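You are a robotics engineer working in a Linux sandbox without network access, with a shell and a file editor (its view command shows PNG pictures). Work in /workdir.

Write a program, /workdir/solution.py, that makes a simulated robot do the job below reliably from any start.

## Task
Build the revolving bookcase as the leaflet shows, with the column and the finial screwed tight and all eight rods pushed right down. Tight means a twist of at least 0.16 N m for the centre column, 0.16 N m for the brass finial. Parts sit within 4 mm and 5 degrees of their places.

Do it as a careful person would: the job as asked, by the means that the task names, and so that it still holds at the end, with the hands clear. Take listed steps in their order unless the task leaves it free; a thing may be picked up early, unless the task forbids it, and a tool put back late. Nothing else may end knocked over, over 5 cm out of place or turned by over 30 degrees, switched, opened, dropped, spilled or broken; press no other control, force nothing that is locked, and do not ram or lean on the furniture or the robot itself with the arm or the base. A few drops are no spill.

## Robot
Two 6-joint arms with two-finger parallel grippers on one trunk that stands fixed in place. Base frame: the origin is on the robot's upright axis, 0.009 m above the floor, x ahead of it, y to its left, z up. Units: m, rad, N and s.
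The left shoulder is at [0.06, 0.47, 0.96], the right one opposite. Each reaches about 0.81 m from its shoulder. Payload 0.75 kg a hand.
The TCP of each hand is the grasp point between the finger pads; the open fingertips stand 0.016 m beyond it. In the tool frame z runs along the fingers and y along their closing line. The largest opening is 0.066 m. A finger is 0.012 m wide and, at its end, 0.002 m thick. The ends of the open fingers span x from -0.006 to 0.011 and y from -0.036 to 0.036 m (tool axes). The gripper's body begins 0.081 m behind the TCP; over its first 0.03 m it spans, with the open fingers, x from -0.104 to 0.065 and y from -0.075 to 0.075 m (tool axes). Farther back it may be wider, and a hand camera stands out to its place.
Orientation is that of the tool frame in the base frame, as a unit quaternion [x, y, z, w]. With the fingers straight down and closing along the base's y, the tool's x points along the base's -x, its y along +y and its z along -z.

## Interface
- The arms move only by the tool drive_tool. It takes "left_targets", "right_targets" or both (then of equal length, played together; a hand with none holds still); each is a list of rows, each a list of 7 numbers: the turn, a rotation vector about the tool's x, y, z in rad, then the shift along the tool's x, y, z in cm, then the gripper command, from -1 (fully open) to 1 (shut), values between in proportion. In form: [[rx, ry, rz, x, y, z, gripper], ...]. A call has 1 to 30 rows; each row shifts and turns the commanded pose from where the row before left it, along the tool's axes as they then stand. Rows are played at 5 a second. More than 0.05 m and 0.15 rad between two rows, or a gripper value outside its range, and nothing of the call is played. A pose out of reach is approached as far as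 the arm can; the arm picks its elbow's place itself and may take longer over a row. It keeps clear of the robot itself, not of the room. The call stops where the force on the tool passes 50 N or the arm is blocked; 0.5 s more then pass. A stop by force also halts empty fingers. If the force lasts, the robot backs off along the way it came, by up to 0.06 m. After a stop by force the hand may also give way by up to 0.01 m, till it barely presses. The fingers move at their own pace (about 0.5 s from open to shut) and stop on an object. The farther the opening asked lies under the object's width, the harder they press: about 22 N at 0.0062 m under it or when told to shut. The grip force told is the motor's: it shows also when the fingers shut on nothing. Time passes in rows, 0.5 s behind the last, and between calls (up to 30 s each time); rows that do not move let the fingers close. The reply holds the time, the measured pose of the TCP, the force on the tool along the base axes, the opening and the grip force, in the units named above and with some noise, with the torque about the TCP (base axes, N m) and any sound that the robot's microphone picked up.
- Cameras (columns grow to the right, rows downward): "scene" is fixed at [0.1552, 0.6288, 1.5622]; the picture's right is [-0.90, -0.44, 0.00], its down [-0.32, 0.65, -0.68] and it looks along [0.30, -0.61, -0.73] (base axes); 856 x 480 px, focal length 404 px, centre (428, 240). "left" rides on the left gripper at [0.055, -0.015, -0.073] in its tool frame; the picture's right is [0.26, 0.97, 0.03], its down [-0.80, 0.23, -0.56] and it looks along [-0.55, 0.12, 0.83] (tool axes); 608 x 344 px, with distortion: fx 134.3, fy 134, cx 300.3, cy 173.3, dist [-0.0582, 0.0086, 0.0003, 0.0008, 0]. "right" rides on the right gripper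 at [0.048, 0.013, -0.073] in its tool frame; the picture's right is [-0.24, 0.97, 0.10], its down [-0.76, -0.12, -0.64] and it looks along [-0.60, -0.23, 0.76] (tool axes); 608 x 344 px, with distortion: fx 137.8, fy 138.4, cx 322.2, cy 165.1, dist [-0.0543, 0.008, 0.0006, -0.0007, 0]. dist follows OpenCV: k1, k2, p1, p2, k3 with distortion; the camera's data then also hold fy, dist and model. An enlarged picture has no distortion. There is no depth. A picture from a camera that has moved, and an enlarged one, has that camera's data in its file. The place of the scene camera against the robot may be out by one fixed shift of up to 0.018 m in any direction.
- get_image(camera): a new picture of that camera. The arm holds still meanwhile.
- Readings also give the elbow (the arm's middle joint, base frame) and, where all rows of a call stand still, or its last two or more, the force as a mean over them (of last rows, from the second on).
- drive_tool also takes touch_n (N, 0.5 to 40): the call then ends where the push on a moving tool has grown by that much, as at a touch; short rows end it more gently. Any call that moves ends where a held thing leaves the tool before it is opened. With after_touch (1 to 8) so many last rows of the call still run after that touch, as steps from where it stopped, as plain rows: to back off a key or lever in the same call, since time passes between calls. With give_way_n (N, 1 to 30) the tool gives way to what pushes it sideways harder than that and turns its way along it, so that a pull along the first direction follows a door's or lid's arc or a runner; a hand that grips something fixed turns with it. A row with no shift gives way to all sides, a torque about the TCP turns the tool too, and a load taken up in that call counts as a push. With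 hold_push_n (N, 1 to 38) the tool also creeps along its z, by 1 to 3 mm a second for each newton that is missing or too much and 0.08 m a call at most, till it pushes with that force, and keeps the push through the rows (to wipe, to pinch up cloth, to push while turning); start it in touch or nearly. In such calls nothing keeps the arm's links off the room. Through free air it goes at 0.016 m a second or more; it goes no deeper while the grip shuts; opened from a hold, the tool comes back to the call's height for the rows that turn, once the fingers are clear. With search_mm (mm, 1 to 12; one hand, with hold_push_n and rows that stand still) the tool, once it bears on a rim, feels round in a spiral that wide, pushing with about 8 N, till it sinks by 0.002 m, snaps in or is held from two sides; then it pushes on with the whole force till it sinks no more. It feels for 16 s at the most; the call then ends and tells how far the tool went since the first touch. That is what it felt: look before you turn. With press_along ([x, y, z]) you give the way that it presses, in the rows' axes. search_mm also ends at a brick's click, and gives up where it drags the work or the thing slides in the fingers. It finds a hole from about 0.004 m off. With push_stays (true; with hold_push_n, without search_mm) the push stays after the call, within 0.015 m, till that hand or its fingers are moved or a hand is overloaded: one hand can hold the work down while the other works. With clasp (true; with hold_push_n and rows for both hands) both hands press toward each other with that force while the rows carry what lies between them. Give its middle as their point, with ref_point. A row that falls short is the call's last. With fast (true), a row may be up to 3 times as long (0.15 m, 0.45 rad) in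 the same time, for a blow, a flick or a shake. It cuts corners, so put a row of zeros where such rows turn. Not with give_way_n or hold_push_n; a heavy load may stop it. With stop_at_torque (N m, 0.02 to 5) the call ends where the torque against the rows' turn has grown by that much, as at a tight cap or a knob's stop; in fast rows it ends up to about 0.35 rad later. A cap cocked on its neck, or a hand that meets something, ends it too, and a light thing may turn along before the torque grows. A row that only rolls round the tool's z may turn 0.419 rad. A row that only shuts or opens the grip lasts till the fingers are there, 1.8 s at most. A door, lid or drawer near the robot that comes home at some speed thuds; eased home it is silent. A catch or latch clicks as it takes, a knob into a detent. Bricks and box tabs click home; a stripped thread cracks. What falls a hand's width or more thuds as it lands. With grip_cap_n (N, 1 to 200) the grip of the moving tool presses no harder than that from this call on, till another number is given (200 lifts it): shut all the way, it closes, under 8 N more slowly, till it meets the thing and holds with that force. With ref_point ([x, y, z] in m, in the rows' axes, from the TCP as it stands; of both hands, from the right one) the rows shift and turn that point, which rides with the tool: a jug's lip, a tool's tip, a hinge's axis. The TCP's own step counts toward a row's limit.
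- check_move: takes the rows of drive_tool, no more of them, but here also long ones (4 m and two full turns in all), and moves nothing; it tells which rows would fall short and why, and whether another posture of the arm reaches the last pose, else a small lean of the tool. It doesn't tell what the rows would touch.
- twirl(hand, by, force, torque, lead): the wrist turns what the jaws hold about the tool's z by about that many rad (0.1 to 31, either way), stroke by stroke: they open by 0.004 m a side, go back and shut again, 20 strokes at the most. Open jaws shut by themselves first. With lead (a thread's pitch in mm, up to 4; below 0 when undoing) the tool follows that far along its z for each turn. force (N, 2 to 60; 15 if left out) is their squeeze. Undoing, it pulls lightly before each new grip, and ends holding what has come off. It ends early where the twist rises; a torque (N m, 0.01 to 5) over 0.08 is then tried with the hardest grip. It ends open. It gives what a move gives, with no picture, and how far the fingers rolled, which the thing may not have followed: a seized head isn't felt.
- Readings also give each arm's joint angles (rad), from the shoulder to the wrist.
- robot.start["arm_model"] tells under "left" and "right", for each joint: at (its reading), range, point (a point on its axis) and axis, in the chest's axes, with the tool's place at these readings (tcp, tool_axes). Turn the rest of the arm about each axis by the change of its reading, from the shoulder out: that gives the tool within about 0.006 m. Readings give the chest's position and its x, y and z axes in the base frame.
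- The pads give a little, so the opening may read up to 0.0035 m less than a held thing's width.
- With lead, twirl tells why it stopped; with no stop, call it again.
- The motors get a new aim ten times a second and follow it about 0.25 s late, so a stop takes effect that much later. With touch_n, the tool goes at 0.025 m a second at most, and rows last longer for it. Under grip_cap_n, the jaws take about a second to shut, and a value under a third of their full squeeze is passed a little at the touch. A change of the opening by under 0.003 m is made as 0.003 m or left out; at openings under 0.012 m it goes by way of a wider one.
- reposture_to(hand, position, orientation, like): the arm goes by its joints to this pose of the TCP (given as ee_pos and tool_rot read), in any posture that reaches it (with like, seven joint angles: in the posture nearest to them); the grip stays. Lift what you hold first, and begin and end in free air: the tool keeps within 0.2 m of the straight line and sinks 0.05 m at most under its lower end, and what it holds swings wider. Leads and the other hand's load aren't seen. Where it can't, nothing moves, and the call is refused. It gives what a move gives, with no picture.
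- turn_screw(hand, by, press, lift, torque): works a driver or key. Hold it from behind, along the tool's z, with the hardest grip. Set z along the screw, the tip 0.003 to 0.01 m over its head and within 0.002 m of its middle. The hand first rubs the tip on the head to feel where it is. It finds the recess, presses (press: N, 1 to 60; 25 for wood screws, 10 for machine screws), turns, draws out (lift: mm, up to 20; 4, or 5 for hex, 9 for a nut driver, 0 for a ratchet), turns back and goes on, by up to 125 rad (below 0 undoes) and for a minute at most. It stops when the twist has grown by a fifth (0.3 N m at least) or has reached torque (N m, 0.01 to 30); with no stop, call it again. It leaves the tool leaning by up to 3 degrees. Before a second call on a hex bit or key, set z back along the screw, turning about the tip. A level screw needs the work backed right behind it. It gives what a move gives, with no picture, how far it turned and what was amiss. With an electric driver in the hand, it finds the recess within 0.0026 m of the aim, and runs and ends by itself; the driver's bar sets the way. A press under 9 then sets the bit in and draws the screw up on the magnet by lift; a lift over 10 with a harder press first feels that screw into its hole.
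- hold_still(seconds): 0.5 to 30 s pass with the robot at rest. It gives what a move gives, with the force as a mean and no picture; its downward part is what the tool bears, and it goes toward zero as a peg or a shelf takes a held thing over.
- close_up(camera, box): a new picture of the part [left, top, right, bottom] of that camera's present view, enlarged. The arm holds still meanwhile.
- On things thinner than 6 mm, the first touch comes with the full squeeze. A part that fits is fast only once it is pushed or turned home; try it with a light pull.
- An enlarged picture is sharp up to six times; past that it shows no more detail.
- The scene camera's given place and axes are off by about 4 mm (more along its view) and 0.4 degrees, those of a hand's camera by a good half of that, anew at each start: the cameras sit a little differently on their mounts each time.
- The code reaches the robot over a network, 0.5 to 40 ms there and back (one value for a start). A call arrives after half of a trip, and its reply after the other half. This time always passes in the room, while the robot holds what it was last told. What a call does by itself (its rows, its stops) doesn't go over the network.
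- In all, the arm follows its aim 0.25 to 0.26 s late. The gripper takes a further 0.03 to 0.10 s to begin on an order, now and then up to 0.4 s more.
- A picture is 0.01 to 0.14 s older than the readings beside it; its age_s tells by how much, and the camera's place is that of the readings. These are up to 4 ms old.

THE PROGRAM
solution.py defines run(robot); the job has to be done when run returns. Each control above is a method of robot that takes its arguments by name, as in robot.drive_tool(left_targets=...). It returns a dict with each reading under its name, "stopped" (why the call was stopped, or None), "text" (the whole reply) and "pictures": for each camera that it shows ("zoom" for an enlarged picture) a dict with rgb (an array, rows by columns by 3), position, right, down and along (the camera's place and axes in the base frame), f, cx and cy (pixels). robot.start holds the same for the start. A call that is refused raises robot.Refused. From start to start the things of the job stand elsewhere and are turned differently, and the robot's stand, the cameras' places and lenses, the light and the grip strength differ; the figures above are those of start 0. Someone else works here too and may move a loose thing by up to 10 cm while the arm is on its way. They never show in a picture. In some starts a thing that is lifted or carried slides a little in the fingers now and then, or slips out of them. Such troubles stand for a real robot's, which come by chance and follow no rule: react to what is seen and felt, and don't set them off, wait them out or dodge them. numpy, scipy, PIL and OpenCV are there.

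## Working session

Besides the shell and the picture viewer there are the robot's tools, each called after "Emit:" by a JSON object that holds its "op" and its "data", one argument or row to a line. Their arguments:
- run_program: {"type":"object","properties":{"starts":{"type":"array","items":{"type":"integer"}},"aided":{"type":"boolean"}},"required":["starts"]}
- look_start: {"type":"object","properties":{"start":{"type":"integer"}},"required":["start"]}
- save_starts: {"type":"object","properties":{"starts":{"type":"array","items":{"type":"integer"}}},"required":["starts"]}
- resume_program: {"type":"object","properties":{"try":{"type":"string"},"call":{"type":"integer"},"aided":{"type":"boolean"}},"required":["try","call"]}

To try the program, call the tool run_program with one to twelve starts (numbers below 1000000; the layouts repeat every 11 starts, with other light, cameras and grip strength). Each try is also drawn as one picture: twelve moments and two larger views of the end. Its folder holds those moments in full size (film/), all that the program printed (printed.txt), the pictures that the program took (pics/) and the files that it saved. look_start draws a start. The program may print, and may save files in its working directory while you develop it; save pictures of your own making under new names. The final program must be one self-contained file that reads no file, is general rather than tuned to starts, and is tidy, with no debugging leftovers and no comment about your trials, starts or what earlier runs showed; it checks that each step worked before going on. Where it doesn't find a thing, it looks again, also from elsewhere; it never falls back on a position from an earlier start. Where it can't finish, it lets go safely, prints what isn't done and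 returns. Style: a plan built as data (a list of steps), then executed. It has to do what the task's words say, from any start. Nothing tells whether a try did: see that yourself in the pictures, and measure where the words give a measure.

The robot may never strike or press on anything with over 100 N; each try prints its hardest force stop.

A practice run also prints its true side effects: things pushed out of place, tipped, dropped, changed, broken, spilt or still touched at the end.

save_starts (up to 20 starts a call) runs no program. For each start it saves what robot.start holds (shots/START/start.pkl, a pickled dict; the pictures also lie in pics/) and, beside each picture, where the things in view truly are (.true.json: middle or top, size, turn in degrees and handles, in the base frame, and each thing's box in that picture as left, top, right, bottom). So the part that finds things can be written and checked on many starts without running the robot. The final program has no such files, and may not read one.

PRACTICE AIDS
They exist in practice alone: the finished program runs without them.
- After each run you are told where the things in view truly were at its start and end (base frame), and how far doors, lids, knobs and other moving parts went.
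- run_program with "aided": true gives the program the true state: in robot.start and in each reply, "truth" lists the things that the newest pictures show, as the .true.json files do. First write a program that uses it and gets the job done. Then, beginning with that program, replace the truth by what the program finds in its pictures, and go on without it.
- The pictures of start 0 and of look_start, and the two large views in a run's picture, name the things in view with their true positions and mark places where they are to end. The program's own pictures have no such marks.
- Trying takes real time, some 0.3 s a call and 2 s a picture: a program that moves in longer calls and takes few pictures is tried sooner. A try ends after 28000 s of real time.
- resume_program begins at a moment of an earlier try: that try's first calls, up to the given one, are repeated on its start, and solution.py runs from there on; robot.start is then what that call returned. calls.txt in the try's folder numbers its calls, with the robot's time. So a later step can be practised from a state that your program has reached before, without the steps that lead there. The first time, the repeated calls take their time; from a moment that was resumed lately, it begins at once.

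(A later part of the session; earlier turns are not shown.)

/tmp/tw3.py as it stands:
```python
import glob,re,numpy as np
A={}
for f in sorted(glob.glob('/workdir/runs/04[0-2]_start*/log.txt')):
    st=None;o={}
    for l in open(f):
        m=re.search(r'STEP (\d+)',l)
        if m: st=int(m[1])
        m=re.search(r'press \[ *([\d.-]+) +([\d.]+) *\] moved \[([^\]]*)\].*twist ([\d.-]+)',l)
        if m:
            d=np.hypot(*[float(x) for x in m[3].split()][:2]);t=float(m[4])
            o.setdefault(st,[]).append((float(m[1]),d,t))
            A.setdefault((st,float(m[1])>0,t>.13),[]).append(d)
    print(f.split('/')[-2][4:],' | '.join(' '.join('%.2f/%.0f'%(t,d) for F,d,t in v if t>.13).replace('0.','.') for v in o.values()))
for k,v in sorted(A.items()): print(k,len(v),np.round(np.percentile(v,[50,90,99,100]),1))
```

```bash
cd /workdir && cat src/i_job.py
```

```text
# ---------------------------------------------------------------- the job

LANDMARKS = ("shelf", "top", "rack", "stand", "foot")
SMALL_PARTS = ("column", "ring", "finial")
SCREWED = ("column", "finial")
SWEEP = 156 * MM


def from_stretch(points, a, b):
    """Level distances of points from the stretch between a and b."""
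    run, offsets = (b - a)[:2], (points - a)[..., :2]
    share = np.clip(offsets @ run / max(run @ run, 1e-9), 0, 1)
    return np.linalg.norm(offsets - share[..., None] * run, axis=-1)


def some_of(frames, count):
    return np.random.default_rng(0).permutation(frames)[:count]


class Job:
    """The steps of the build. Each one checks its own result and may be run again after a setback."""

    def __init__(self, robot):
        self.robot, self.scene = robot, Scene(robot)
        self.hands = Hands(self.scene)
        self.belief, self.pilot = self.scene.belief, self.hands.pilot
        self.site, self.wanted, self.berth = None, None, None

    def find(self, part, tiles):
        """Looks for a part, or a holder with what stands in it, anywhere in some close-ups; tells whether it is there."""
        scene = self.scene
        content, slots = HOLDERS.get(part.kind, (None, ()))
        inside = [other for other in scene.parts if other.parent is part]
        slots = () if part in scene.parts else slots
        places = [slot[:3, 3] for slot in slots] + [part.local(other.place) for other in inside if content]
        fits = scene.search(part.filled(places) if content else part, tiles, [part, *inside])
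        if content and inside and not fits:
            fits = scene.search(part.filled([]), tiles, [part, *inside])
        if fits:
            scene.rest(part, fits[0].found.frame, spread([15, 15, 0.1], [0, 0, 4]))
            for slot in slots:
                scene.put(Body(content), part, part.seat(slot), spread([1.2, 0.7, 0.7], [1.2, 1.2 * (content == "rod"), 0.5]))
            scene.observe(fits[0].view, part)
        return bool(fits)

    def find_loose(self, part, tiles):
        """As find, for a known part that may have fallen or been knocked over."""
        scene, others = self.scene, [other for other in self.scene.parts if other is not part] + [self.scene.plinth]
        for fit in scene.search(part, tiles, [part], fallen=True)[:2]:
            with contextlib.suppress(Setback):
                scene.put(part, scene.table, fit.found.frame, spread(8, 4), pose(fit.found.ball()[0]))
                self.hands.gauge(part, fit.view.camera)
                if part.corners()[:, 2].min() < scene.height + 4 * MM:
                    scene.rest(part, part.frame, spread([3, 3, 0.2], 1))
                if scene.unease(part, others) < 0.4:
                    return True
        return False

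    def lookouts(self, spots):
        """The camera of a hand that is held over each of some spots of the table in turn, and that spot."""
        for spot in (np.r_[spot[:2], self.scene.height] for spot in spots):
            arm = min(self.scene.arms, key=lambda arm: (arm.load is not None, away(spot, arm.shoulder)))
            with contextlib.suppress(Setback):
                self.hands.employ(arm)
                self.pilot.overlook(arm, spot)
                yield arm.camera, spot

    def vantages(self, *likely):
        """Sets of close-ups of the likely spots and then of the whole table: from over it, and with the arms parked."""
        scene = self.scene
        for spots in (likely, [(0.42, side * out) for out in (0.1, 0.4) for side in (1, -1)]):
            for camera, spot in self.lookouts(spots):
                yield scene.tiles(camera, spot[:2] + [[-0.25], [0.25]])
            self.hands.employ(None)
            for spot in likely:
                yield scene.tiles(scene.camera, spot[:2] + [[-0.13], [0.13]])
            yield scene.tiles(scene.camera)

    def seek(self, part, *likely):
        find = self.find_loose if part in self.scene.parts and part.kind in TUMBLES else self.find
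        if not any(find(part, tiles) for tiles in self.vantages(*likely)):
            raise Setback(f"the {part.kind} is nowhere to be seen")

    def missing(self):
        return (Body(kind, size=self.belief.size) for kind in LANDMARKS + SMALL_PARTS if not self.scene.every(kind))

    def survey(self):
        """Finds what the scene camera shows, and looks further only while there is too little to calibrate on."""
        for tiles in self.vantages():
            for part in self.missing():
                self.find(part, tiles)
            if sum(part.kind in LANDMARKS for part in self.missing()) < 2:
                return
        raise Setback("too few parts are to be seen")

    def gather(self):
        """Finds the parts that were hidden, and where the table has room."""
        scene = self.scene
        for part in self.missing():
            self.seek(part)
        for camera, _ in self.lookouts([(0.42, -0.42), (0.42, 0.42)]):
            scene.map_table(camera)
        self.hands.employ(None)
        for part in scene.parts:
            scene.look(scene.camera, part)
        scene.map_table(scene.camera)

    def calibrate(self):
        """Looks at the large parts from many postures, which tells where each arm and camera truly is."""
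        scene = self.scene
        for arm in scene.arms:
            self.hands.employ(arm)
            near = sorted((part for part in scene.parts if part.kind in LANDMARKS), key=lambda part: norm(part.place - arm.shoulder))[:3]
            for count, roll in enumerate((0, 0, 0, 1.2, -1.2, 1.2, -1.2, 1.2, -1.2)):
                try:
                    self.pilot.inspect(arm, near[count % 3], (0.24, 0.36), (-0.2, 0.9), (roll - 0.4, roll + 0.4), 60 * MM)
                except Setback:
                    continue
                for part in near[count % 3:] + near[:count % 3]:
                    scene.look(arm.camera, part, self.hands.leeway(part) if count > 2 else None)
            if self.belief.doubt(arm.tool, near[0], arm.tool.place)[3:].max() > 0.6 * DEG:
                raise Setback(f"the {arm.name} hand's camera saw too little")

    def choose_site(self, arm):
        """Where the bookcase revolves freely, both arms reach it and the given one gets right over its axis."""
        scene, sweep = self.scene, SWEEP * self.belief.size
        sites = np.stack(np.meshgrid(np.arange(0.19 + sweep, 0.5, 0.004), np.arange(-0.2, 0.2, 0.004), [scene.height]), -1).reshape(-1, 3)
        reach = 0.522 - 0.5 * max(scene.height + 0.22 * self.belief.size - 0.955, 0)
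        cost = 30 * np.maximum(away(sites, arm.shoulder) - reach, 0) + away(sites, scene.other(arm).shoulder)
        for kind, radius, weight in (("rack", sweep + 0.015, 30), ("stand", sweep + 0.015, 30), ("top", 0.1, 60), ("top", sweep + 0.01, 3)):
            cost += weight * np.maximum(radius - scene.the(kind).distance(sites), 0)
        return sites[cost.argmin()]

    def fetch(self, part, goals, rise, liking=None, **wishes):
        """Takes a part in a way that gets it to one of the goals, if need be by setting it down elsewhere first."""
        self.wanted, self.berth = part, None
        for arm in self.scene.arms:
            if arm.load:
                self.hands.employ(arm)
                move = arm.load is part and self.hands.regoal(arm, goals, rise, liking, **wishes)
                if move:
                    return move
                self.hands.put_back()
        for relays in (2, 1, 0):
            move = self.hands.plan(part, goals, rise, liking, **wishes)
            if move:
                self.hands.take(part, move)
                return move
            if not (relays and part.parent is self.scene.table and self.relay(part, goals, rise, liking)):
                raise Setback(f"the {part.kind} is out of reach")

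    def relay(self, part, goals, rise, liking):
        """Stands a part where it can be taken on to the goals, or else lays it where it can be stood up; tells whether it did."""
        attitudes = [np.eye(3)] * (part.kind not in ("partition", "rod"))
        if lies(part, part.frame):
            attitudes.append(swing(part.axis, unit(level(part.axis))) @ part.frame[:3, :3])
        for axes in attitudes:
            stops = some_of(self.scene.free_stops(part, axes), 3000)
            extra = self.hands.onward(part, stops, some_of(goals, 200), rise, liking) + away(stops[:, :3, 3], part.place)
            move = self.hands.plan(part, stops, 80 * MM, extra=extra)
            if move:
                self.hands.take(part, move)
                self.hands.set_down(move, stops[move.choice])
                return True
            goals, rise, liking = stops[np.isfinite(extra)], 80 * MM, None
        return False

    def stow(self, part, holder, turns):
        """Puts a stray partition or rod back in its holder, from which it can be taken the right way."""
        slots = np.array(HOLDERS[holder.kind][1])
        slots = slots[self.vacant(holder, part.kind, slots[:, :3, 3])]
        depth = holder.outline[:, 2].max() - slots[0, 2, 3]
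        move, goal = self.fetch_for(part, holder, (slots[:, None] @ turns).reshape(-1, 4, 4), depth)
        self.hands.seat(move, goal, depth * MM, 10 * MM)

    def make_room(self):
        """Stands aside what is in the bookcase's way. What is screwed on goes to the arm that has more room for it."""
        scene, size = self.scene, self.belief.size
        spots = scene.free_stops(scene.the("column"))[:, :3, 3]
        arm = max(scene.arms, key=lambda arm: (away(spots, arm.shoulder) < 0.45).sum())
        self.site = site = self.choose_site(arm)

        def leeway(points, kind):
            track = from_stretch(points, scene.the("foot").place, site) - 0.081 * size
            return np.minimum(track, away(points, site) - SWEEP * size - 0.025) if kind in SCREWED else track

        for kind in ("shelf", "column", "finial", "ring"):
            part = scene.the(kind)
            stranded = kind in SCREWED and away(part.place, arm.shoulder) > 0.55
            unready = lies(part, part.frame) or part.parent is not scene.table
            if leeway(skin_of(part, part.frame), kind).min() < 0.012 or stranded or unready:
                stops = scene.free_stops(part)
                reach = np.min([away(stops[:, :3, 3], one.shoulder) for one in ([arm] if kind in SCREWED else scene.arms)], axis=0)
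                goals = stops[(leeway(skin_of(part, stops), kind).min(1) > 0.025) & (reach < 0.53) & (reach > 0.26)]
                move = self.fetch(part, goals, 80 * MM, extra=2 * away(goals[:, :3, 3], part.place))
                self.hands.set_down(move, goals[move.choice])

    def draw_foot(self):
        """Slides the foot, which is too heavy to lift, to the site; one finger pushes on the spindle."""
        foot = self.wanted = self.scene.the("foot")
        for _ in range(8):
            shift = level(self.site - foot.place)
            if norm(shift) < 7 * MM:
                self.hands.focus = foot.place + np.outer([0.06, 0.22], EZ), self.scene.parts, 0.3
                return
            across = foot.frame[:3, :3].T @ np.cross(EZ, unit(shift))
            move = self.hands.plan(foot, shifted(foot.frame, shift)[None], 60 * MM, lambda axes: 8 * (axes[:, :, 1] @ across) ** 2)
            if move is None:
                raise Setback("the foot is out of reach")
            self.hands.seize(foot, move)
            self.hands.drag(foot, move, shift)
        raise Setback("the foot does not come")

    def fetch_for(self, part, host, seats, depth, **wishes):
        """Takes a part to the best of the seats, which are given in the host's mm; returns the move and that seat as a node."""
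        move = self.fetch(part, host.seat(seats), (depth + 22) * MM, **wishes)
        self.berth = Node(inverse(host.frame) @ host.seat(seats[move.choice]), host)
        return move, self.berth

    def stack(self, kind, host, height, depth, turns=ANY_TURN):
        """Threads a part onto the bookcase's axis."""
        part, host = self.scene.the(kind), self.scene.the(host)
        if part.parent is not host:
            move, goal = self.fetch_for(part, host, pose(height * EZ) @ turns, depth, manner=leverage)
            self.hands.seat(move, goal, depth * MM * host.size)
        self.hands.examine(part)

    @property
    def station(self):
        """The bearing, from the bookcase's axis, at which rods go in: between the robot and the arm that fetches them."""
        arm = min(self.scene.arms, key=lambda arm: away(self.scene.the("stand").place, arm.shoulder))
        return bearing(arm.shoulder - self.site) + arm.side * 45 * DEG

    def stack_board(self, kind, host, height, depth):
        """The shelf goes on with a pair of rod holes at the station, and the top square with it."""
        yaw = self.station - bearing(ROD_HOLES[:2].sum(0)) if kind == "shelf" else self.scene.the("shelf").yaw
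        self.stack(kind, host, height, depth, upright(np.zeros(3), yaw - self.scene.the(host).yaw) @ QUARTERS)

    def screw(self, kind, host, height):
        hands, part, host = self.hands, self.scene.the(kind), self.scene.the(host)
        if part.parent is host:
            move = hands.origin[1]
            hands.seize(part, move, 25 * MM)
        else:
            move, goal = self.fetch_for(part, host, pose((height + 6.5) * EZ) @ ANY_TURN, 5, liking=plumb)
            hands.start_thread(move.arm, goal)
            self.scene.put(part, host, shifted(goal.frame, -1 * MM * EZ), SEATED)
        hands.let_go(move.arm, move.handle, 5 * MM)
        hands.tighten(part, move)
        self.scene.put(part, host, upright(host.at(height * EZ), part.yaw), spread([0.3, 0.3, 2], 0.3))
        hands.review(move.arm)
        hands.examine(part)
        if host.local(part.place)[2] > height + 3.5:
            raise Setback(f"the {kind} got tight short of its seat")

    def fitted(self, kind):
        return [part for part in self.scene.every(kind) if part.parent is self.scene.the("shelf")]

    def vacant(self, host, kind, places):
        """Which of the places in a host hold no part of that kind."""
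        there = [part.place for part in self.scene.every(kind) if part.parent is host]
        return np.array([all(away(place, other) > 12 * MM for other in there) for place in host.at(places)])

    def next_of(self, kind):
        """Of the parts of a kind that are still to go in, one that has left its holder, or else the nearest to an arm."""
        left = [part for part in self.scene.every(kind) if part.parent is not self.scene.the("shelf")]
        return min(left, key=lambda part: (in_holder(part), min(away(part.place, arm.shoulder) for arm in self.scene.arms)))

    def host_of(self, part):
        """What a part rests on, or was taken from."""
        return self.hands.origin[0].parent if any(arm.load is part for arm in self.scene.arms) else part.parent

    def place_partition(self):
        """Brings a partition in from the side, just over the shelf, and lowers it into a groove that is turned within reach."""
        hands, shelf, part = self.hands, self.scene.the("shelf"), self.next_of("partition")
        grooves = shifted(GROOVES[self.vacant(shelf, "partition", GROOVES[:, :3, 3])], 8 * EZ)
        seats = np.r_[grooves, grooves @ QUARTERS[2]]

        def asides():
            return shelf.seat(np.r_[grooves, grooves])[:, :3, :3] @ [22 * MM, 22 * MM, 0]

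        def manner(arm, tools):
            return hands.effort(arm, shifted(tools, np.repeat(asides(), len(tools) // len(seats), 0)), 35 * MM)

        def planner():
            return hands.plan(part, shelf.seat(seats), 30 * MM, manner=manner)

        if self.host_of(part) is self.scene.table and not planner():
            self.stow(part, self.scene.the("rack"), QUARTERS[::2])
        if self.fitted("partition") and in_holder(part):
            hands.present(self.fitted("partition"), [0, np.pi / 2, -np.pi / 2], planner)
        move, goal = self.fetch_for(part, shelf, seats, 8.5, manner=manner)
        hands.bring(move.arm, goal, 8.5 * MM, asides()[move.choice])
        hands.lower(move.arm, goal, 8.5 * MM)
        hands.release(move, goal, 50 * MM)

    def slot_partition(self, number):
        """Until both its ends are seen to be down in the groove, a partition counts as merely resting against the column."""
        if len(self.fitted("partition")) < number:
            self.place_partition()
        part, groove = self.wanted, self.berth
        self.belief.attach(part, self.scene.the("column"))
        self.hands.gauge(part)
        if part.at([(-60, 0, 0), (60, 0, 0)])[:, 2].max() > groove.place[2] + 3.5 * MM:
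            raise Setback("a partition is not right down")
        self.scene.put(part, groove.parent, groove.frame, SEATED)

    def straighten(self):
        """Stands up any partition that leans in its groove."""
        hands = self.hands
        for _ in range(6):
            for part in self.fitted("partition"):
                hands.gauge(part)
            part = max(self.fitted("partition"), key=lambda part: tilt(part.offset))
            if tilt(part.offset) < 2 * DEG:
                return
            hands.present(self.fitted("rod") or [other for other in self.fitted("partition") if other is not part],
                          np.arange(-180, 180, 20) * DEG, lambda: hands.flank(part))
            hands.right(part)
        raise Setback("the partitions do not stay upright")

    def thread_rod(self, rod):
        """Turns a vacant hole to the station and feeds a rod's tip through the top board there."""
        hands, shelf, top = self.hands, self.scene.the("shelf"), self.scene.the("top")
        holes = ROD_HOLES[self.vacant(shelf, "rod", ROD_HOLES)]
        offsets = np.array([wrap(self.station - shelf.yaw - bearing(hole)) for hole in holes])
        nearest = np.abs(offsets).argmin()
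        if len(holes) == len(ROD_HOLES):
            pair = apply(upright(shelf.place, self.station - bearing(ROD_HOLES[:2].sum(0))), 0.95 * ROD_HOLES[:2] * shelf.size * MM)
            hands.focus = np.concatenate([pair + height * EZ for height in (0.03, 0.1, 0.22)]), self.scene.every("rod"), 0.23
        elif abs(offsets[nearest]) > 30 * DEG and in_holder(rod):
            hands.revolve(self.fitted("rod"), offsets[np.abs(offsets - offsets[nearest]) < 0.4].mean())
        outward = unit(level(shelf.at(holes[nearest]) - shelf.place))
        mouth = rotations(2, shelf.yaw - top.yaw - self.skew) @ holes[nearest]

        def manner(arm, tools):
            overhang = np.abs(top.local((tools @ arm.mount)[:, :3, 3])[:, :2]).max(1)
            return 4 * (1 - (tools[:, :3, 1] @ outward) ** 2) + 1.5 * ramp(overhang, 130, 110) + hands.effort(arm, tools, -0.17)

        move, goal = self.fetch_for(rod, top, pose(mouth) @ ANY_TURN, 10, manner=manner)
        self.berth = Node(shifted(goal.offset, -162 * MM * top.size * EZ), top)
        hands.bring(move.arm, goal, 10 * MM)
        hands.lower(move.arm, goal, 10 * MM, slack=0.0)
        hands.origin = self.berth, move

    def insert_rod(self, number):
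        hands, shelf, top = self.hands, self.scene.the("shelf"), self.scene.the("top")
        while len(self.fitted("rod")) < number:
            rod = self.next_of("rod")
            if self.host_of(rod) is self.scene.table:
                self.stow(rod, self.scene.the("stand"), ANY_TURN)
            if self.host_of(rod) is not top:
                self.thread_rod(rod)
            hole = rotations(2, top.yaw + self.skew - shelf.yaw) @ ROD_HOLES[away(top.at(ROD_HOLES), rod.at(165 * EZ)).argmin()]
            move, goal = self.fetch_for(rod, shelf, pose(hole + 8 * EZ) @ ANY_TURN, 8.5)
            top.offset = top.offset @ upright(np.zeros(3), self.skew)
            hands.plunge(move.arm, goal, 8.5 * MM)
            move.arm.press(8.0)
            hands.shortfall(move.arm, goal)
            hands.release(move, goal, 40 * MM)
            self.check_rod(rod)

    @property
    def skew(self):
        """The turn that would set the top board square with the shelf."""
        return wrap(self.scene.the("shelf").yaw - self.scene.the("top").yaw, np.pi / 2)

    def check_rod(self, rod):
        self.hands.gauge(rod)
        if rod.parent.local(rod.place)[2] > 12:
            self.belief.attach(rod, self.scene.the("top"))
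            raise Setback("a rod is not right down")

    def check_all(self):
        """Makes sure that the later steps have upset nothing."""
        self.insert_rod(len(ROD_HOLES))
        self.straighten()
        for rod in self.fitted("rod"):
            self.check_rod(rod)
        for arm in self.scene.arms:
            self.hands.review(arm)
        if abs(self.skew) > 1.2 * DEG:
            self.hands.revolve(self.fitted("rod"), 0)

    def rests_in(self, part, seat):
        """Whether a part is seen in a seat, before two pictures show the seat empty."""
        denials = 0
        self.scene.put(part, seat.parent, seat.frame, DROPPED)
        for camera in self.hands.outlooks(part):
            share = self.scene.look(camera, part)
            denials += share is not None and share < 0.25
            if (share or 0) > 0.7 or denials == 2:
                return denials < 2
            self.scene.put(part, seat.parent, seat.frame, DROPPED)
        return False

    def trace(self, part, place):
        """Finds a part that went missing at a place: back where it came from, where it was to go, or lying about."""
        seats = [seat for seat in (self.hands.origin and self.hands.origin[0], self.berth) if seat and seat.parent in self.scene.parts]
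        if not any(away(seat.place, place) < 20 * MM and self.rests_in(part, seat) for seat in seats):
            self.seek(part, place)

    def locate(self, holder):
        """Finds a holder again, and allows for what stands in it having been shaken. The rack is also known by its partitions."""
        inside = [part for part in self.scene.parts if part.parent is holder]
        for part in inside:
            self.belief.loosen(part, SHAKEN)
        if not any(self.hands.sees(part) for part in [holder, *inside] if part.kind != "rod"):
            self.seek(holder, holder.place)

    def recover(self):
        """Frees the hand after a setback, and finds the wanted part again unless that is still held."""
        scene, hands, part = self.scene, self.hands, self.wanted
        for arm in scene.arms:
            if arm.name not in hands.posts:
                hands.disengage(arm)
            if hands.focus:
                hands.review(arm)
        if part is None:
            return
        for holder in {node.parent for node in (part, self.berth) if node and in_holder(node)}:
            self.locate(holder)
        loose = part.parent is scene.table or part.kind == "partition" and part.parent is scene.the("column")
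        if hands.lost is None and in_holder(part):
            hands.lost, self.berth = part.place, Node(part.offset, part.parent)
        elif hands.lost is None and loose and (tilt(part.frame) > 0.2 or not hands.sees(part)):
            hands.lost = part.place
        if hands.lost is not None:
            self.trace(part, hands.lost)
            hands.lost = None

    def stand_down(self):
        """Lets go of everything safely and clears the hands away."""
        for arm, means in itertools.product(self.scene.arms, (self.hands.put_back, self.hands.put_down)):
            with contextlib.suppress(Setback):
                if arm.load:
                    means()
        with contextlib.suppress(Setback):
            self.hands.employ(None)

    def attempt(self, step):
        """Runs a step, again and again while anything goes wrong; tells whether it got done."""
        for count in range(8):
            try:
                if count:
                    self.recover()
                step.action(self, *step.arguments)
                return True
            except Exception as trouble:
                print(f"{step.title}: {trouble}")
        return False


Step = namedtuple("Step", "title action arguments", defaults=[()])
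PLAN = [
    Step("find the parts", Job.survey),
    Step("calibrate the arms", Job.calibrate),
    Step("find the hidden parts", Job.gather),
    Step("make room", Job.make_room),
    Step("foot within reach", Job.draw_foot),
    Step("ring on the spindle", Job.stack, ("ring", "foot", 26, 62.5)),
    Step("shelf on the spindle", Job.stack_board, ("shelf", "foot", 36, 52.5)),
    Step("column screwed tight", Job.screw, ("column", "foot", 76)),
    *(Step(f"partition {n} in its groove", Job.slot_partition, (n,)) for n in range(1, 5)),
    Step("partitions upright", Job.straighten),
    Step("top board on the pin", Job.stack_board, ("top", "column", 130, 40)),
    *(Step(f"rod {n} pushed down", Job.insert_rod, (n,)) for n in range(1, 9)),
    Step("finial screwed tight", Job.screw, ("finial", "column", 158.5)),
    Step("everything in its place", Job.check_all),
]


def run(robot):
    job = Job(robot)
    undone = list(itertools.dropwhile(job.attempt, PLAN))
    job.stand_down()
    print("Not done: " + "; ".join(step.title for step in undone) if undone else "The bookcase is built.")
```

```bash
cd /workdir && cat l.sh build.py; timeout 100 python3 /tmp/tw3.py 051 2>&1 | tail -40
```

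```text
#!/bin/bash
# l.sh RUNDIR FROM TO [grep -E pattern]
awk -v a=$2 -v b=$3 '/^\[/{n=substr($1,2)+0; if(n>=a&&n<=b&&$2!="part"&&$2!="Traceback")print}' runs/$1/log.txt | grep -E "${4:-.}" | sed -E 's/ +/ /g; s/\[ /[/g; s/ \]/]/g; s/-0\.([] ])/0\1/g; s/\.([] ])/\1/g; s/ \[0 0 0\]//g; s/([^0-9])0\.([0-9])/\1.\2/g' | sed -E 's/([0-9])\.\./\1./g' | cut -c1-170
"""build.py [final] [last=N] [ck=path] [loose=N setbacks allowed] [first=step] [rec: recover first] [x=extra.py]"""
import sys,glob,base64,zlib
a=dict((x.split('=')+[1])[:2] for x in sys.argv[1:])
s=''.join(open(f).read() for f in sorted(glob.glob('/workdir/src/*.py')))
if 'final' not in a:
    s+=open('/workdir/z_dev.py').read()
    s+='\nLAST=%s\nSTRICT=%s\nRESUME=%r\n'%(a.get('last',99),'%s\nFIRST=%s'%(a.get('loose',0),a.get('first',0)),base64.b64encode(zlib.compress(open(a['ck'],'rb').read())) if 'ck' in a else None)
    if 'rec' in a: s+='D.resumed=True\n'
    if 'x' in a: s+=open(a['x']).read()
compile(s,'solution.py','exec')
open('/workdir/solution.py','w').write(s)
start399 .15/0 .42/0 .22/1 .48/0
start400 .35/0 .43/0 | 
start401 .40/1 .62/4 .48/2
start402 .44/0 .31/1 | 
start403 .18/1 .67/1 .56/1 | 
start404 .18/0 .46/1 .30/0 | 
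start405 .97/1 1.14/2 | 
start406 
start406 .25/1 .66/0 | .29/1 .57/1
start495 .32/1 .65/2 | .30/0 .28/3 .40/3
start496 .63/0 .71/0 | .53/2 .49/7 .26/4
start497 .29/1 .49/0 | .19/0 .51/1
start498 .87/2 .58/0 | .25/1 .83/1
start499 .35/0 .31/2 | .24/1 .23/3 .30/1
start500 .64/0 .80/1 | .61/2 .61/1
start501 .14/0 .37/0 .32/2 | .31/2 .37/2
start502 .81/0 .81/1 | .21/1 .29/4 .22/6
start503 .39/3 .44/3 | .29/2 .33/1
start504 .54/1 .30/6 | .32/0 .18/5 .28/4 .18/2 .49/3 .35/2 .24/2
start505 .49/1 .45/1 | .33/3 .43/7 .29/3 .51/1
start1000 .45/1 | .39/1
start1001 .34/1 | .14/1 .34/1
start1002 .33/0 | .58/3
start1003 .30/1 .59/2 | .23/4 .21/3 .53/2
start1004 .19/1 .53/1 | .58/0
start1005 .44/1 | .25/1 .29/0
start1006 .25/1 .59/0
start1007 .24/1 .33/1 | .33/0
start1008 1.25/1 | .76/1
start1009 .19/2 .76/2 | .22/3 .18/6 .32/4
start1010 .29/0 .36/0 | .20/2 .31/11
start1011 .56/1 | .63/1
(7, False, False) 1003 [0.5 1.3 2.  2.5]
(7, False, True) 72 [0.7 1.9 4.8 6. ]
(7, True, False) 210 [0.5 0.9 1.3 1.4]
(21, False, False) 88 [0.9 1.6 1.9 2. ]
(21, True, False) 53 [0.9 1.4 1.7 1.7]
(22, False, False) 928 [0.7 1.4 2.1 6.3]
(22, False, True) 53 [ 1.9  5.2  9.  11.2]
(22, True, False) 138 [0.7 1.3 2.  2.6]
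```

```bash
cd /workdir && cat src/h_hands.py | head -290
```

```text
# ---------------------------------------------------------------- taking, carrying and setting down

Handle = namedtuple("Handle", "spots pad opening leans cants", defaults=[(0,)])
Move = namedtuple("Move", "cost arm handle hold choice")

STANDING = {
    "foot": Handle([(0, 0, 48)], (2, 6), 44, range(0, 61, 10)),
    "ring": Handle([(0, 0, 6)], (3, 13), 64, range(-10, 31, 10)),
    "shelf": Handle([(0, 0, 25)], (3, 13), 64, range(-10, 51, 10)),
    "column": Handle([(0, 0, 114)], (1, 13), 62, range(-10, 51, 10)),
    "partition": Handle([(x, 0, 134) for x in (0, -22, 22, -44, 44)], (3, 13), 32, range(-70, 71, 10), range(-25, 26, 5)),
    "top": Handle([(0, 0, 17)], (3, 13), 64, range(-10, 41, 10)),
    "rod": Handle([(0, 0, 180)], (3, 13), 34, range(-30, 61, 10)),
    "finial": Handle([(0, 0, 7)], (1, 13), 54, range(-10, 31, 10)),
}
ACROSS = [side * lean for side in (1, -1) for lean in (45, 50, 60, 75, 90, 110, 130)]
LYING = {
    "ring": Handle([(0, 0, 8)], (3, 11), 64, ACROSS),
    "column": Handle([(0, 0, z) for z in (74, 40, 8, 117)], (3, 8), 52, ACROSS),
    "rod": Handle([(0, 0, z) for z in (179, 145, 110, 75, 40)], (3, 13.5), 24, ACROSS),
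    "finial": Handle([(0, 0, 8)], (3, 9), 48, ACROSS),
}
OUTER_END = Handle([(x, 0, z) for x in (-54, 54) for z in (60, 85)], (3, 13), 30, [*range(-90, -49, 10), *range(50, 91, 10)])
IN_GRIP = spread([1, 0.3, 1], [1.2, 2, 1])
SLIPPED = spread([2, 0.3, 3], [2, 6, 3])
SEATED = spread([0.3, 0.3, 0.7], [0.4, 0.4, 2])
DROPPED = spread([1.5, 1.5, 3], [3, 2, 1])
SHAKEN = spread([1.2, 0.7, 0.3], [3, 1, 0])
LOOSE = {
    ("shelf", "foot"): spread(0.3, [0.3, 0.3, 6]),
    ("top", "column"): spread(0.3, [0.2, 0.2, 6]),
    ("partition", "shelf"): spread([0.5, 0.5, 2], [3, 0.4, 0.2]),
    ("partition", "column"): spread([3, 0.7, 2.5], [3, 2, 0.4]),
    ("rod", "shelf"): spread([1, 1, 4], [1.5, 1.5, 0]),
}
STROKE, PITCH = 2.3, 1.4 * MM
TIGHT, AMPLE = 0.2, 0.075  # N m: the twist asked for plus the wrist's friction, and the excess over it to be gathered


def lies(part, frame):
    return part.kind in LYING and tilt(frame) > 1


def holds_on(part, frame, liking=None, handle=None):
    """The handle of a part that rests at a frame, the tool poses on it in the part's frame, and what each costs."""
    lying = lies(part, frame)
    handle = handle or (LYING if lying else STANDING)[part.kind]
    spins = bearing(-frame[2, :3]) + np.arange(-24, 25, 8) * DEG if lying else [0, np.pi] if part.kind == "partition" else SPINS
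    spot, spin, lean, cant = (grid.ravel() for grid in np.meshgrid(
        range(len(handle.spots)), spins, np.array(handle.leans) * DEG, np.array(handle.cants) * DEG))
    axes = rotations(2, spin + np.pi * (lying & (lean < 0))) @ rotations(1, -lean) @ rotations(0, cant) @ POINTING_DOWN
    spots = np.array(handle.spots)[spot] * part.size * MM
    cost = 0.8 * lean ** 2 + 30 * cant ** 2 + 10 * (axes[:, :, 1] @ frame[2, :3]) ** 2 + 600 * spots[:, 0] ** 2 + lying * np.sqrt(spot)
    return handle, pose(spots - axes @ pad(handle), axes), cost + (liking(axes) if liking else 0)


def squeezed(holds, handle):
    """The holds once the part is free, and the fingers have pressed it nearly square with them."""
    cant = np.arcsin(holds[..., 1, 2] * holds[..., 1, 1].round()) * (len(handle.cants) > 1)
    return holds @ pose(pad(handle), rotations(0, cant - np.clip(cant, -5 * DEG, 5 * DEG))) @ pose(-pad(handle))


def plumb(axes):
    """Allows only holds along the part's axis."""
    return np.where(axes[:, 2, 2] < -0.999, 0, np.inf)


def leverage(arm, tools):
    """A cost for tool poses so far out that the shoulder can hardly raise a board there."""
    return 3 * ramp(away(tools[:, :3, 3] - 0.13 * tools[:, :3, 2], arm.shoulder), 0.48, 0.56) ** 2


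def pad(handle):
    return MM * np.array([handle.pad[0], 0, handle.pad[1]])


def tool_for(part, frame, shift=np.zeros(3)):
    """The tool pose that has the held part at a frame."""
    return shifted(frame, shift) @ inverse(part.offset)


def in_holder(part):
    return getattr(part.parent, "kind", None) in HOLDERS


def headroom(part, handle):
    """How far over its hold the hand is clear of a part, or the part clear of its holder."""
    return max(50 * MM, part.corners()[:, 2].max() - part.at(handle.spots[0])[2] + 20 * MM)


class Hands:
    """Picks parts up, carries them and lowers them into place."""

    def __init__(self, scene):
        self.scene, self.belief, self.pilot = scene, scene.belief, Pilot(scene)
        self.focus, self.posts, self.origin, self.girth, self.lost = None, {}, None, 0.0, None
        self.fumbled, self.excess = [], 0.0

    def effort(self, arm, tools, rise):
        cost = 0.5 * sum(awkwardness(arm.linkage.solve(shifted(tools, height * EZ))) for height in (0, rise))
        return np.where(tools[..., 2, 3] - HAND_LENGTH * tools[..., 2, 2] > self.scene.height + 60 * MM, cost, np.inf)

    def crowded(self, arm, tools, cost, rise, part, handle):
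        """The costs of the cheapest tool poses, raised where the hand has little room; infinite for the rest."""
        order = np.argsort(cost)[:min(500, np.isfinite(cost).sum())]
        out = np.full(len(cost), np.inf)
        if len(order):
            room = np.min([self.pilot.elbow_room(arm, arm.linkage.solve(shifted(tools[order], height * EZ)), handle.opening * MM, part)
                           for height in (4 * MM, rise / 2, rise)], axis=0)
            out[order] = np.where(room > 7 * MM, cost[order] + ramp(room, 25 * MM, 7 * MM) ** 2, np.inf)
        return out

    def grips(self, arm, part, liking=None):
        """The handle of a part, the holds on it that an arm can take, and what each costs."""
        frame = upright(part.place, part.yaw) if in_holder(part) else part.frame
        handle, holds, cost = holds_on(part, frame, liking)
        picks, lift = frame @ holds, headroom(part, handle)
        for tool in self.fumbled:
            cost = cost + ramp(np.linalg.norm((picks - tool) * [1, 1, 1, 20], axis=(1, 2)), 1.2, 0)
        cost = self.crowded(arm, picks, cost + self.effort(arm, picks, lift), lift, part, handle)
        return handle, holds[np.isfinite(cost)], cost[np.isfinite(cost)]

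    def plan(self, part, goals, rise, liking=None, extra=0.0, manner=None):
        """The best way to carry a part to one of the goal frames, or None.

        Costs come from the liking for each hold, the extra for each goal and the manner of each last tool pose."""
        moves = []
        for arm in self.scene.arms:
            handle, holds, cost = self.grips(arm, part, liking)
            if len(holds) and len(goals):
                places = (goals[:, None] @ squeezed(holds, handle)).reshape(-1, 4, 4)
                total = np.add.outer(np.broadcast_to(extra, len(goals)), cost).ravel() + self.effort(arm, places, rise)
                total = self.crowded(arm, places, total + (manner(arm, places) if manner else 0), rise, part, handle)
                choice, hold = divmod(int(total.argmin()), len(holds))
                moves.append(Move(total.min(), arm, handle, holds[hold], choice))
        return min((move for move in moves if np.isfinite(move.cost)), key=lambda move: move.cost, default=None)

    def onward(self, part, stops, goals, rise, liking):
        """For each frame where the part might be stood on its way, the least cost of going on from there."""
        if not (len(stops) and len(goals)):
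            return np.full(len(stops), np.inf)
        _, holds, cost = holds_on(part, stops[0], liking)
        return np.min([(self.effort(arm, stops[:, None] @ holds, 80 * MM) + cost
                        + self.effort(arm, goals[:, None] @ holds, rise).min(0)).min(1) for arm in self.scene.arms], axis=0)

    def employ(self, arm):
        """Gives the table to one arm, while the other watches the focus; with none, both park."""
        focus = arm and self.focus
        for other in self.scene.arms:
            if other is not arm and self.posts.get(other.name, other) is not focus:
                self.posts.pop(other.name, None)
                if focus is None or other.load:
                    self.pilot.park(other)
                else:
                    self.pilot.watch(other, *focus)
                self.posts[other.name] = focus
        self.posts.pop(arm and arm.name, None)

    def leeway(self, part):
        """What may have moved when a part is not where it was."""
        for arm in self.scene.arms:
            if part is arm.load:
                return part, SLIPPED, arm.tool.frame @ pose(14 * MM * EZ)
        if in_holder(part):
            return part.parent, 0.25 * SLID, part.parent.frame
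        while part.parent is not self.scene.table:
            if (part.kind, part.parent.kind) in LOOSE:
                return part, LOOSE[part.kind, part.parent.kind], part.frame
            part = part.parent
        return part, SLID, pose(part.ball()[0])

    def shows(self, camera, part):
        """Updates a part from a new picture; tells whether it was there."""
        return (self.scene.look(camera, part, self.leeway(part)) or 0) >= TRUSTED

    def sees(self, part, *cameras):
        """Updates a part from the first camera that shows it, beginning with the given ones; tells whether one did."""
        cameras = dict.fromkeys((*cameras, self.scene.camera, *(arm.camera for arm in self.scene.arms)))
        return any(self.shows(camera, part) for camera in cameras)

    def confirm(self, part, *cameras):
        if not self.sees(part, *cameras):
            raise Setback(f"the {part.kind} is not where it was")

    def outlooks(self, part):
        """Cameras to look at a part with: as they stand, and then those of hands that are brought up to it."""
        arms = sorted(self.scene.arms, key=lambda arm: away(part.place, arm.shoulder))
        yield from (arms[0].camera, self.scene.camera, arms[1].camera)
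        for arm in arms * 2:
            with contextlib.suppress(Setback):
                self.employ(arm)
                self.pilot.inspect(arm, part, *[(0.22, 0.4), (0.4, 1.45)] * (part.kind == "partition"))
                yield arm.camera

    def examine(self, part):
        """Confirms a part, if need be by going to look at it."""
        if not any(self.shows(camera, part) for camera in self.outlooks(part)):
            raise Setback(f"the {part.kind} is not where it was")

    def gauge(self, part, *cameras):
        """Measures how a part sits, from as many places as it takes, beginning with the given cameras."""
        if part.parent is not self.scene.table:
            self.belief.loosen(*self.leeway(part))
        sightings = 0
        for camera in itertools.chain(cameras, self.outlooks(part)):
            sightings += self.shows(camera, part) and camera not in cameras
            spots = part.at(STANDING[part.kind].spots)
            if any(max(self.belief.doubt(part, other, spot)[:3].max() for spot in spots) < 1.5 * MM for other in (part.parent, camera)):
                return
        if sightings < 3:
            raise Setback(f"the pictures do not show how the {part.kind} sits")

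    def seize(self, part, move, lift=None):
        """Comes down on a part with a look at each stage, and shuts the fingers on it. A hold that fails is shunned after."""
        arm, handle = move.arm, move.handle
        self.fumbled.append(part.frame @ move.hold)
        self.employ(arm)
        arm.opening, lift = handle.opening * MM, lift or headroom(part, handle)
        self.pilot.travel(arm, shifted(part.frame @ move.hold, lift * EZ))
        for height, tolerance in ((0.7 * lift, 4 * MM), (4 * MM, 2.5 * MM)):
            self.confirm(part, arm.camera)
            arm.settle(shifted(part.frame @ move.hold, height * EZ), tolerance)
        self.confirm(part, arm.camera)
        self.pinch(part, arm, handle, apply(part.frame @ move.hold, pad(handle)))
        self.fumbled.pop()

    def pinch(self, part, arm, handle, spot):
        arm.trim(Node(pose(pad(handle)), arm.tool), spot, tolerance=0.7 * MM)
        arm.jaws(0)
        across = arm.tool.frame[:3, 1]
        girth = 2 * (0.1 - cast_rays(spot - 0.1 * across, across[None], [part])[0][0])
        if not -min(5 * MM, 0.65 * girth) < arm.width - girth < 3 * MM:
            arm.jaws(handle.opening * MM)
            raise Setback(f"the fingers missed the {part.kind}")
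        self.girth = arm.width

    def take(self, part, move):
        arm, lift = move.arm, headroom(part, move.handle)
        self.seize(part, move)
        spot = apply(part.frame @ move.hold, pad(move.handle))
        across = arm.tool.frame[:3, 1]
        centred = shifted(part.frame, across * (across @ (arm.tool.place - spot)))
        self.origin = Node(part.offset, part.parent), move
        self.scene.put(part, arm.tool, centred, IN_GRIP, arm.tool.frame @ pose(pad(move.handle)))
        arm.load = part
        arm.settle(self.pilot.above(arm, lift), 4 * MM)
        righting = inverse(squeezed(move.hold, move.handle)) @ move.hold
        part.offset = righting @ part.offset
        self.belief.loosen(part, np.r_[np.zeros(3), 0.4 * turn_of(righting[:3, :3])], arm.tool.frame @ pose(pad(move.handle)))
        self.sight(arm)

    def drag(self, part, move, shift):
        """Slides a seized part over the table. The more it has to be led, the more of its weight the hand takes."""
        arm, lead, done = move.arm, np.zeros(3), np.zeros(3)
        start, origin = arm.tool.frame, part.frame
        for _ in range(20):
            stage = done + unit(shift - done) * min(norm(shift - done), 25 * MM)
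            goal = arm.linkage.solve(shifted(start, stage + lead + (2 * MM + 0.25 * norm(lead)) * EZ))
            if norm(shift - done) < 4 * MM or norm(lead) > 45 * MM or not np.isfinite(goal).all():
                break
            arm.send([goal + np.sign(goal - arm.joints - SHOULDER) * PLAY] * 2, 4 * MM)
            done = level(arm.tool.place - start[:3, 3])
            lead += 0.6 * (stage - done)
            self.scene.rest(part, shifted(origin, done), spread([5, 5, 0.1], 0))
        self.let_go(arm, move.handle, 70 * MM)
        self.confirm(part, arm.camera)

    def let_go(self, arm, handle, rise):
        arm.load = None
        arm.ease()
        arm.jaws(handle.opening * MM)
        arm.glide(self.pilot.above(arm, rise))

    def slipped(self, arm):
        """Whether the fingers have closed much further than on the part as it was taken."""
        return arm.width < max(self.girth - 9 * MM, self.girth / 2)

    def sight(self, arm, host=None):
        """Updates the part in the hand, and the part that is to take it, from every camera that looks their way."""
        scene, part, leeway = self.scene, arm.load, self.leeway(arm.load)
        if self.slipped(arm):
            raise Setback(f"the {part.kind} has slipped")
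        self.belief.loosen(part, 0.1 * SLIPPED, leeway[2])
        cameras = [arm.camera, scene.camera] + [scene.other(arm).camera] * bool(self.focus)
        # Too little shows of the foot or the column to tell from it that the whole bookcase has slid.
        play = host and host.kind not in ("foot", "column") and self.leeway(host)
        if host and max(scene.look(camera, host, play) or 0 for camera in cameras) < TRUSTED:
            self.review(arm)
```

```bash
cd /workdir && cat src/h_hands.py | tail -n +291
```

```text
        for slip in (SLIPPED, 2.5 * SLIPPED):
            shares = {scene.look(camera, part, (part, slip, leeway[2])) for camera in cameras} - {None}
            if not shares or max(shares) >= TRUSTED:
                return
        if max(shares) < DOUBTFUL:
            raise Setback(f"the {part.kind} is not as it was in the fingers")

    def bring(self, arm, goal, depth, aside=np.zeros(3)):
        """Carries the part in the hand to where it begins to enter the goal node, the given depth over it."""
        self.pilot.travel(arm, tool_for(arm.load, goal.frame, aside + (depth + 22 * MM) * EZ))
        self.sight(arm, goal.parent)
        arm.settle(tool_for(arm.load, goal.frame, aside + (depth + 14 * MM) * EZ), 3 * MM, arm.load)

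    def shortfall(self, arm, goal):
        """Eases off after a descent, and tells how far over its goal the part in the hand came to a stop."""
        lowest = arm.joints
        arm.ease()
        self.sight(arm)
        return (arm.linkage.forward(lowest) @ arm.load.offset)[2, 3] - goal.place[2]

    def lower(self, arm, goal, depth, slack=2.5 * MM, lenience=0.0):
        """Feeds the part in the hand down to the goal node. Where it catches or twists, it is lifted a little and aimed anew."""
        part, height = arm.load, depth
        for attempt in range(12):
            nudge = 0.5 * MM * np.sqrt(max(attempt - 1, 0)) * heading(2.4 * attempt)
            arm.settle(tool_for(part, goal.frame, nudge + (height + 6 * MM) * EZ), 2 * MM, part)
            self.sight(arm, goal.parent)
            arm.trim(part, goal.place + nudge + height * EZ, 6 * MM)
            if min(height, depth) < 11 * MM:
                arm.sink(tool_for(part, goal.frame, -2 * MM * EZ), 5.0, swinging=True)
            elif arm.sink(tool_for(part, goal.frame, (height - 2.5 * MM) * EZ), 6.0, swinging=True):
                arm.sink(tool_for(part, goal.frame, nudge - 2 * MM * EZ))
            height = self.shortfall(arm, goal)
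            if height < slack + attempt * lenience and (abs(wrap(part.yaw - goal.yaw)) < 4 * DEG or part.kind != "top"):
                return
            if attempt % 3 == 2:
                self.review(arm)
        raise Setback(f"the {part.kind} does not go down")

    def plunge(self, arm, goal, depth):
        """Runs a rod that is through the top board down into the shelf.

        The board holds its neck, so the wrist aims its tip; after a miss, to one side and the other of the hole as seen."""
        rod, misses, neck = arm.load, 0, pose(0.16 * EZ)
        for attempt in range(14):
            sway = turn(arm.tool.frame[:3, 1] @ goal.frame[:3, :3] * (-1) ** misses * (misses // 2) * DEG)
            aim = Node(neck @ pose(axes=sway) @ inverse(neck), goal)
            mouth = arm.linkage.solve(tool_for(rod, aim.frame, depth * EZ))
            arm.settle(arm.linkage.forward(mouth + SHOULDER * 5 * MM / arm.levers[2, 1]), 1.5 * MM, rod)
            self.sight(arm, goal.parent)
            way = arm.linkage.jacobian(arm.joints, rod.place)[:3, 1]
            if away(rod.place + way * (aim.place[2] + depth - rod.place[2]) / way[2], aim.place) < (2 + 0.1 * attempt) * MM:
                arm.sink(tool_for(rod, aim.frame, -2 * MM * EZ), 5.0, swinging=True)
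                if self.shortfall(arm, goal) < 4 * MM:
                    return
                misses += 1
        raise Setback("the rod does not find its hole in the shelf")

    def release(self, move, goal, rise):
        """Lets go of a part that has been lowered to its goal, once the hand no longer holds it askew."""
        arm, part = move.arm, move.arm.load
        self.square(arm, move.handle, tool_for(part, goal.frame))
        self.scene.put(part, goal.parent, goal.frame, SEATED)
        self.let_go(arm, move.handle, rise)
        self.review(arm)

    def seat(self, move, goal, depth, slack=2.5 * MM):
        self.bring(move.arm, goal, depth)
        self.lower(move.arm, goal, depth, slack)
        self.release(move, goal, depth + 15 * MM)

    def square(self, arm, handle, tool):
        """Shifts the pads, at their present height, to where the given tool pose has them."""
        pads = Node(pose(pad(handle)), arm.tool)
        arm.trim(pads, pads.place + level(apply(tool, pad(handle)) - pads.place), tolerance=0.7 * MM)

    def regoal(self, arm, goals, rise, liking=None, extra=0.0, manner=None):
        """The move that takes the part in the hand, as it is now held, to the nearest goal within reach; else None."""
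        move, tools = self.origin[1], tool_for(arm.load, goals)
        cost = extra + self.effort(arm, tools, rise) + 5 * np.linalg.norm(tools - arm.tool.frame, axis=(1, 2))
        cost += (liking(move.hold[None, :3, :3]) if liking else 0) + (manner(arm, tools) if manner else 0)
        return move._replace(choice=cost.argmin()) if np.isfinite(cost).any() else None

    def put_back(self):
        """Returns the part in the hand to where it was taken from."""
        home, move = self.origin
        if home.parent is self.scene.table:
            self.set_down(move, home.frame)
        else:
            self.seat(move, home, 32 * MM, 10 * MM)

    def put_down(self):
        """Lowers the part in the hand onto whatever is below it, and lets go."""
        move = self.origin[1]
        move.arm.sink(shifted(move.arm.tool.frame, (self.scene.height - move.arm.tool.place[2]) * EZ), 5.0)
        self.let_go(move.arm, move.handle, 50 * MM)

    def disengage(self, arm):
        """After a setback: draws the hand up, and opens it unless it still carries a part that would fall.

        A part that hangs by its tip is first lowered to where it stood."""
        part = arm.load
        arm.ease()
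        if part:
            home, move = self.origin
            threaded = home.parent is self.scene.the("top") and part.place[2] < home.place[2] + 30 * MM
            if self.slipped(arm) and arm.width > 5 * MM and home.parent is self.scene.table:
                with contextlib.suppress(Setback):
                    self.pilot.travel(arm, shifted(home.frame @ move.hold, 60 * MM * EZ))
                    arm.sink(home.frame @ move.hold, 5.0)
            if threaded or self.slipped(arm):
                arm.load, self.lost = None, (home if threaded else part).place
                self.scene.put(part, home.parent, home.frame, spread([2, 2, 0.5], [1, 1, 2]))
        if not arm.load:
            arm.jaws(arm.opening or min(arm.width + 22 * MM, WIDEST))
        arm.glide(self.pilot.above(arm, 15 * MM if arm.load else 50 * MM))

    def review(self, arm):
        """Looks how far the bookcase slid, and its boards turned, under the hand."""
        scene = self.scene
        self.belief.loosen(scene.the("foot"), 0.1 * SLID)
        for part in self.boards or [scene.the("foot")]:
            self.belief.loosen(part, spread(0, [0, 0, 1.5]))
            views = [scene.view(camera, part.corners(), 30 * MM) for camera in (scene.camera, scene.other(arm).camera)]
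            if max(scene.observe(view, part, self.leeway(part)) or 0 for view in views) < TRUSTED:
                self.reacquire(part, views)

    def reacquire(self, board, views):
        """Finds a board of the bookcase that has turned or slid a long way."""
        start, slid = board.offset, self.leeway(self.scene.the("foot"))
        self.belief.loosen(board, spread(0, [0, 0, 5]))
        for angle in sorted(np.arange(-40, 41, 10) * DEG, key=abs):
            board.offset = start @ upright(np.zeros(3), angle)
            if any((self.scene.observe(view, board, slid) or 0) >= TRUSTED for view in views):
                return
        board.offset = start

    def wind(self, arm, force=0.0):
        """Turns the gripped part clockwise for one stroke, or until it is tight or the pads creep off it.

        Adds up the twist that is read in excess of tight."""
        before = arm.tool.place
        while arm.joints[5] < STROKE - 0.1 and self.excess < AMPLE and away(arm.tool.place, before) < 3 * MM:
            before = arm.tool.place
            arm.press(force, min(0.4, STROKE - arm.joints[5]))
            self.excess += max(arm.torque[2] - TIGHT, 0) * (not force)

    def start_thread(self, arm, goal):
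        """Sets the part in the hand on its thread and gives it a first turn, until it withstands a light pull."""
        part = arm.load
        goal.offset = goal.offset @ upright(np.zeros(3), arm.linkage.solve(tool_for(part, goal.frame))[5] + STROKE)
        for _ in range(4):
            self.bring(arm, goal, 5 * MM)
            self.lower(arm, goal, 5 * MM, 2 * MM, lenience=0.3 * MM)
            self.wind(arm, 5.0)
            height = arm.tool.place[2]
            arm.press(-6.0)
            if arm.tool.place[2] < height + 3 * MM:
                return
            arm.glide(self.pilot.above(arm, 15 * MM))
        raise Setback(f"the {part.kind} does not catch the thread")

    def tighten(self, part, move):
        """Screws a part down, stroke by stroke, with the open fingers already around it."""
        arm, handle = move.arm, move.handle
        for _ in range(13):
            arm.follow(np.linspace(arm.joints, np.r_[arm.joints[:5], -STROKE], 4)[1:])
            self.belief.loosen(part, spread([0, 0, 0.5], 0))
            self.review(arm)
            self.confirm(part, self.scene.other(arm).camera, arm.camera)
            spot, axes = part.at(handle.spots[0]), swing(arm.tool.axis, -EZ) @ arm.tool.frame[:3, :3]
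            arm.settle(pose(spot - axes @ pad(handle) + 2 * MM * EZ, axes), 2.5 * MM)
            self.pinch(part, arm, handle, spot)
            self.wind(arm)
            part.offset = shifted(part.offset, -PITCH * (arm.joints[5] + STROKE) / (2 * np.pi) * EZ)
            self.let_go(arm, handle, 5 * MM if self.excess < AMPLE else headroom(part, handle))
            if self.excess >= AMPLE:
                self.excess = 0.0
                return
        raise Setback(f"the {part.kind} does not get tight")

    def revolve(self, parts, angle):
        """Turns the bookcase on its foot by one of the given parts."""
        hub, stages = pose(self.scene.the("foot").place), 1 + int(abs(angle) / (31 * DEG))
        arc = hub @ pose(axes=rotations(2, np.linspace(0, angle, 15 * stages + 1))) @ inverse(hub)
        choices = []
        for part, arm in itertools.product(parts, self.scene.arms):
            outward = unit(level(part.place - hub[:3, 3])) @ part.frame[:3, :3]
            handle, holds, cost = self.grips(arm, part, lambda axes: 3 * (axes[:, :, 1] @ outward) ** 2 + 300 * axes[:, 2, 1] ** 2)
            cost = cost + self.effort(arm, arc[::5, None] @ part.frame @ holds, 50 * MM).max(0) - 25 * holds[:, :3, 3] @ outward
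            choices += [(Move(cost[k], arm, handle, holds[k], 0), part) for k in np.flatnonzero(np.isfinite(cost))]
        if not choices:
            raise Setback("nothing by which to turn the bookcase is within reach")
        move, part = min(choices, key=lambda choice: choice[0].cost)
        self.seize(part, move)
        for stage in np.split(move.arm.linkage.solve(arc[1:] @ move.arm.tool.frame), stages):
            move.arm.follow(stage, 0.3)
            self.spin(angle / stages)
        self.review(move.arm)
        self.square(move.arm, move.handle, part.frame @ move.hold)
        self.let_go(move.arm, move.handle, 40 * MM)
        self.review(move.arm)

    def flank(self, part):
        """The best way to come from the side at where a partition's outer end belongs."""
        frame, moves = upright(part.place, part.yaw), []
        handle, holds, liking = holds_on(part, frame, handle=OUTER_END)
        for arm in self.scene.arms:
            cost = liking
            for tools in frame @ holds @ pose(np.outer([0, -60 * MM], EZ))[:, None]:
                cost = self.crowded(arm, tools, cost + self.effort(arm, tools, 0), 0, part, handle)
            moves.append(Move(cost.min(), arm, handle, holds[cost.argmin()], 0))
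        return min(moves, key=lambda move: move.cost)

    def right(self, part):
        """Stands a leaning partition up, by shutting the fingers where its outer end belongs."""
        cost, arm, handle, hold, _ = self.flank(part)
        if not np.isfinite(cost):
            raise Setback("the leaning partition is out of reach")
        self.employ(arm)
        arm.opening = handle.opening * MM
        self.pilot.travel(arm, upright(part.place, part.yaw) @ hold @ pose(-60 * MM * EZ))
        part.offset = upright(part.offset[:3, 3], bearing(part.offset[:, 0]))
        self.confirm(part.parent, arm.camera)
        for back in (22 * MM, 0):
            arm.settle(part.frame @ hold @ pose(-back * EZ), 1.5 * MM)
        self.pinch(part, arm, handle, apply(part.frame @ hold, pad(handle)))
        self.let_go(arm, handle, 60 * MM)
        self.review(arm)

    @property
    def boards(self):
        """The boards that are on the bookcase's axis."""
        return [board for board in map(self.scene.the, ("shelf", "top")) if board.parent in self.scene.parts]

    def spin(self, angle):
        for board in self.boards:
            board.offset = board.offset @ upright(np.zeros(3), angle)

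    def present(self, levers, angles, planner):
        """Revolves the bookcase, by one of the levers, to the angle at which the planner finds the best move."""
        def cost_after(angle):
            self.spin(angle)
            move = planner()
            self.spin(-angle)
            return min(move.cost if move else 99, 99) + 0.3 * abs(angle) + 0.15 * bool(angle)

        best = min(angles, key=cost_after)
        count = int(np.ceil(abs(best) / (91 * DEG)))
        for _ in range(count):
            self.revolve(levers, best / count)

    def set_down(self, move, goal):
        """Stands the part in the hand on the table, and lets go once the table bears it."""
        arm, part = move.arm, move.arm.load
        self.pilot.travel(arm, tool_for(part, goal, 35 * MM * EZ))
        self.sight(arm)
        arm.settle(tool_for(part, goal, 8 * MM * EZ), 3 * MM, part)
        if arm.sink(tool_for(part, goal, -10 * MM * EZ), 5.0):
            raise Setback(f"nothing bears the {part.kind} here")
        self.scene.rest(part, pose(part.place, goal[:3, :3]), spread([2, 2, 0.1], [0, 0, 2]))
        self.let_go(arm, move.handle, headroom(part, move.handle))
        self.confirm(part, arm.camera)
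```

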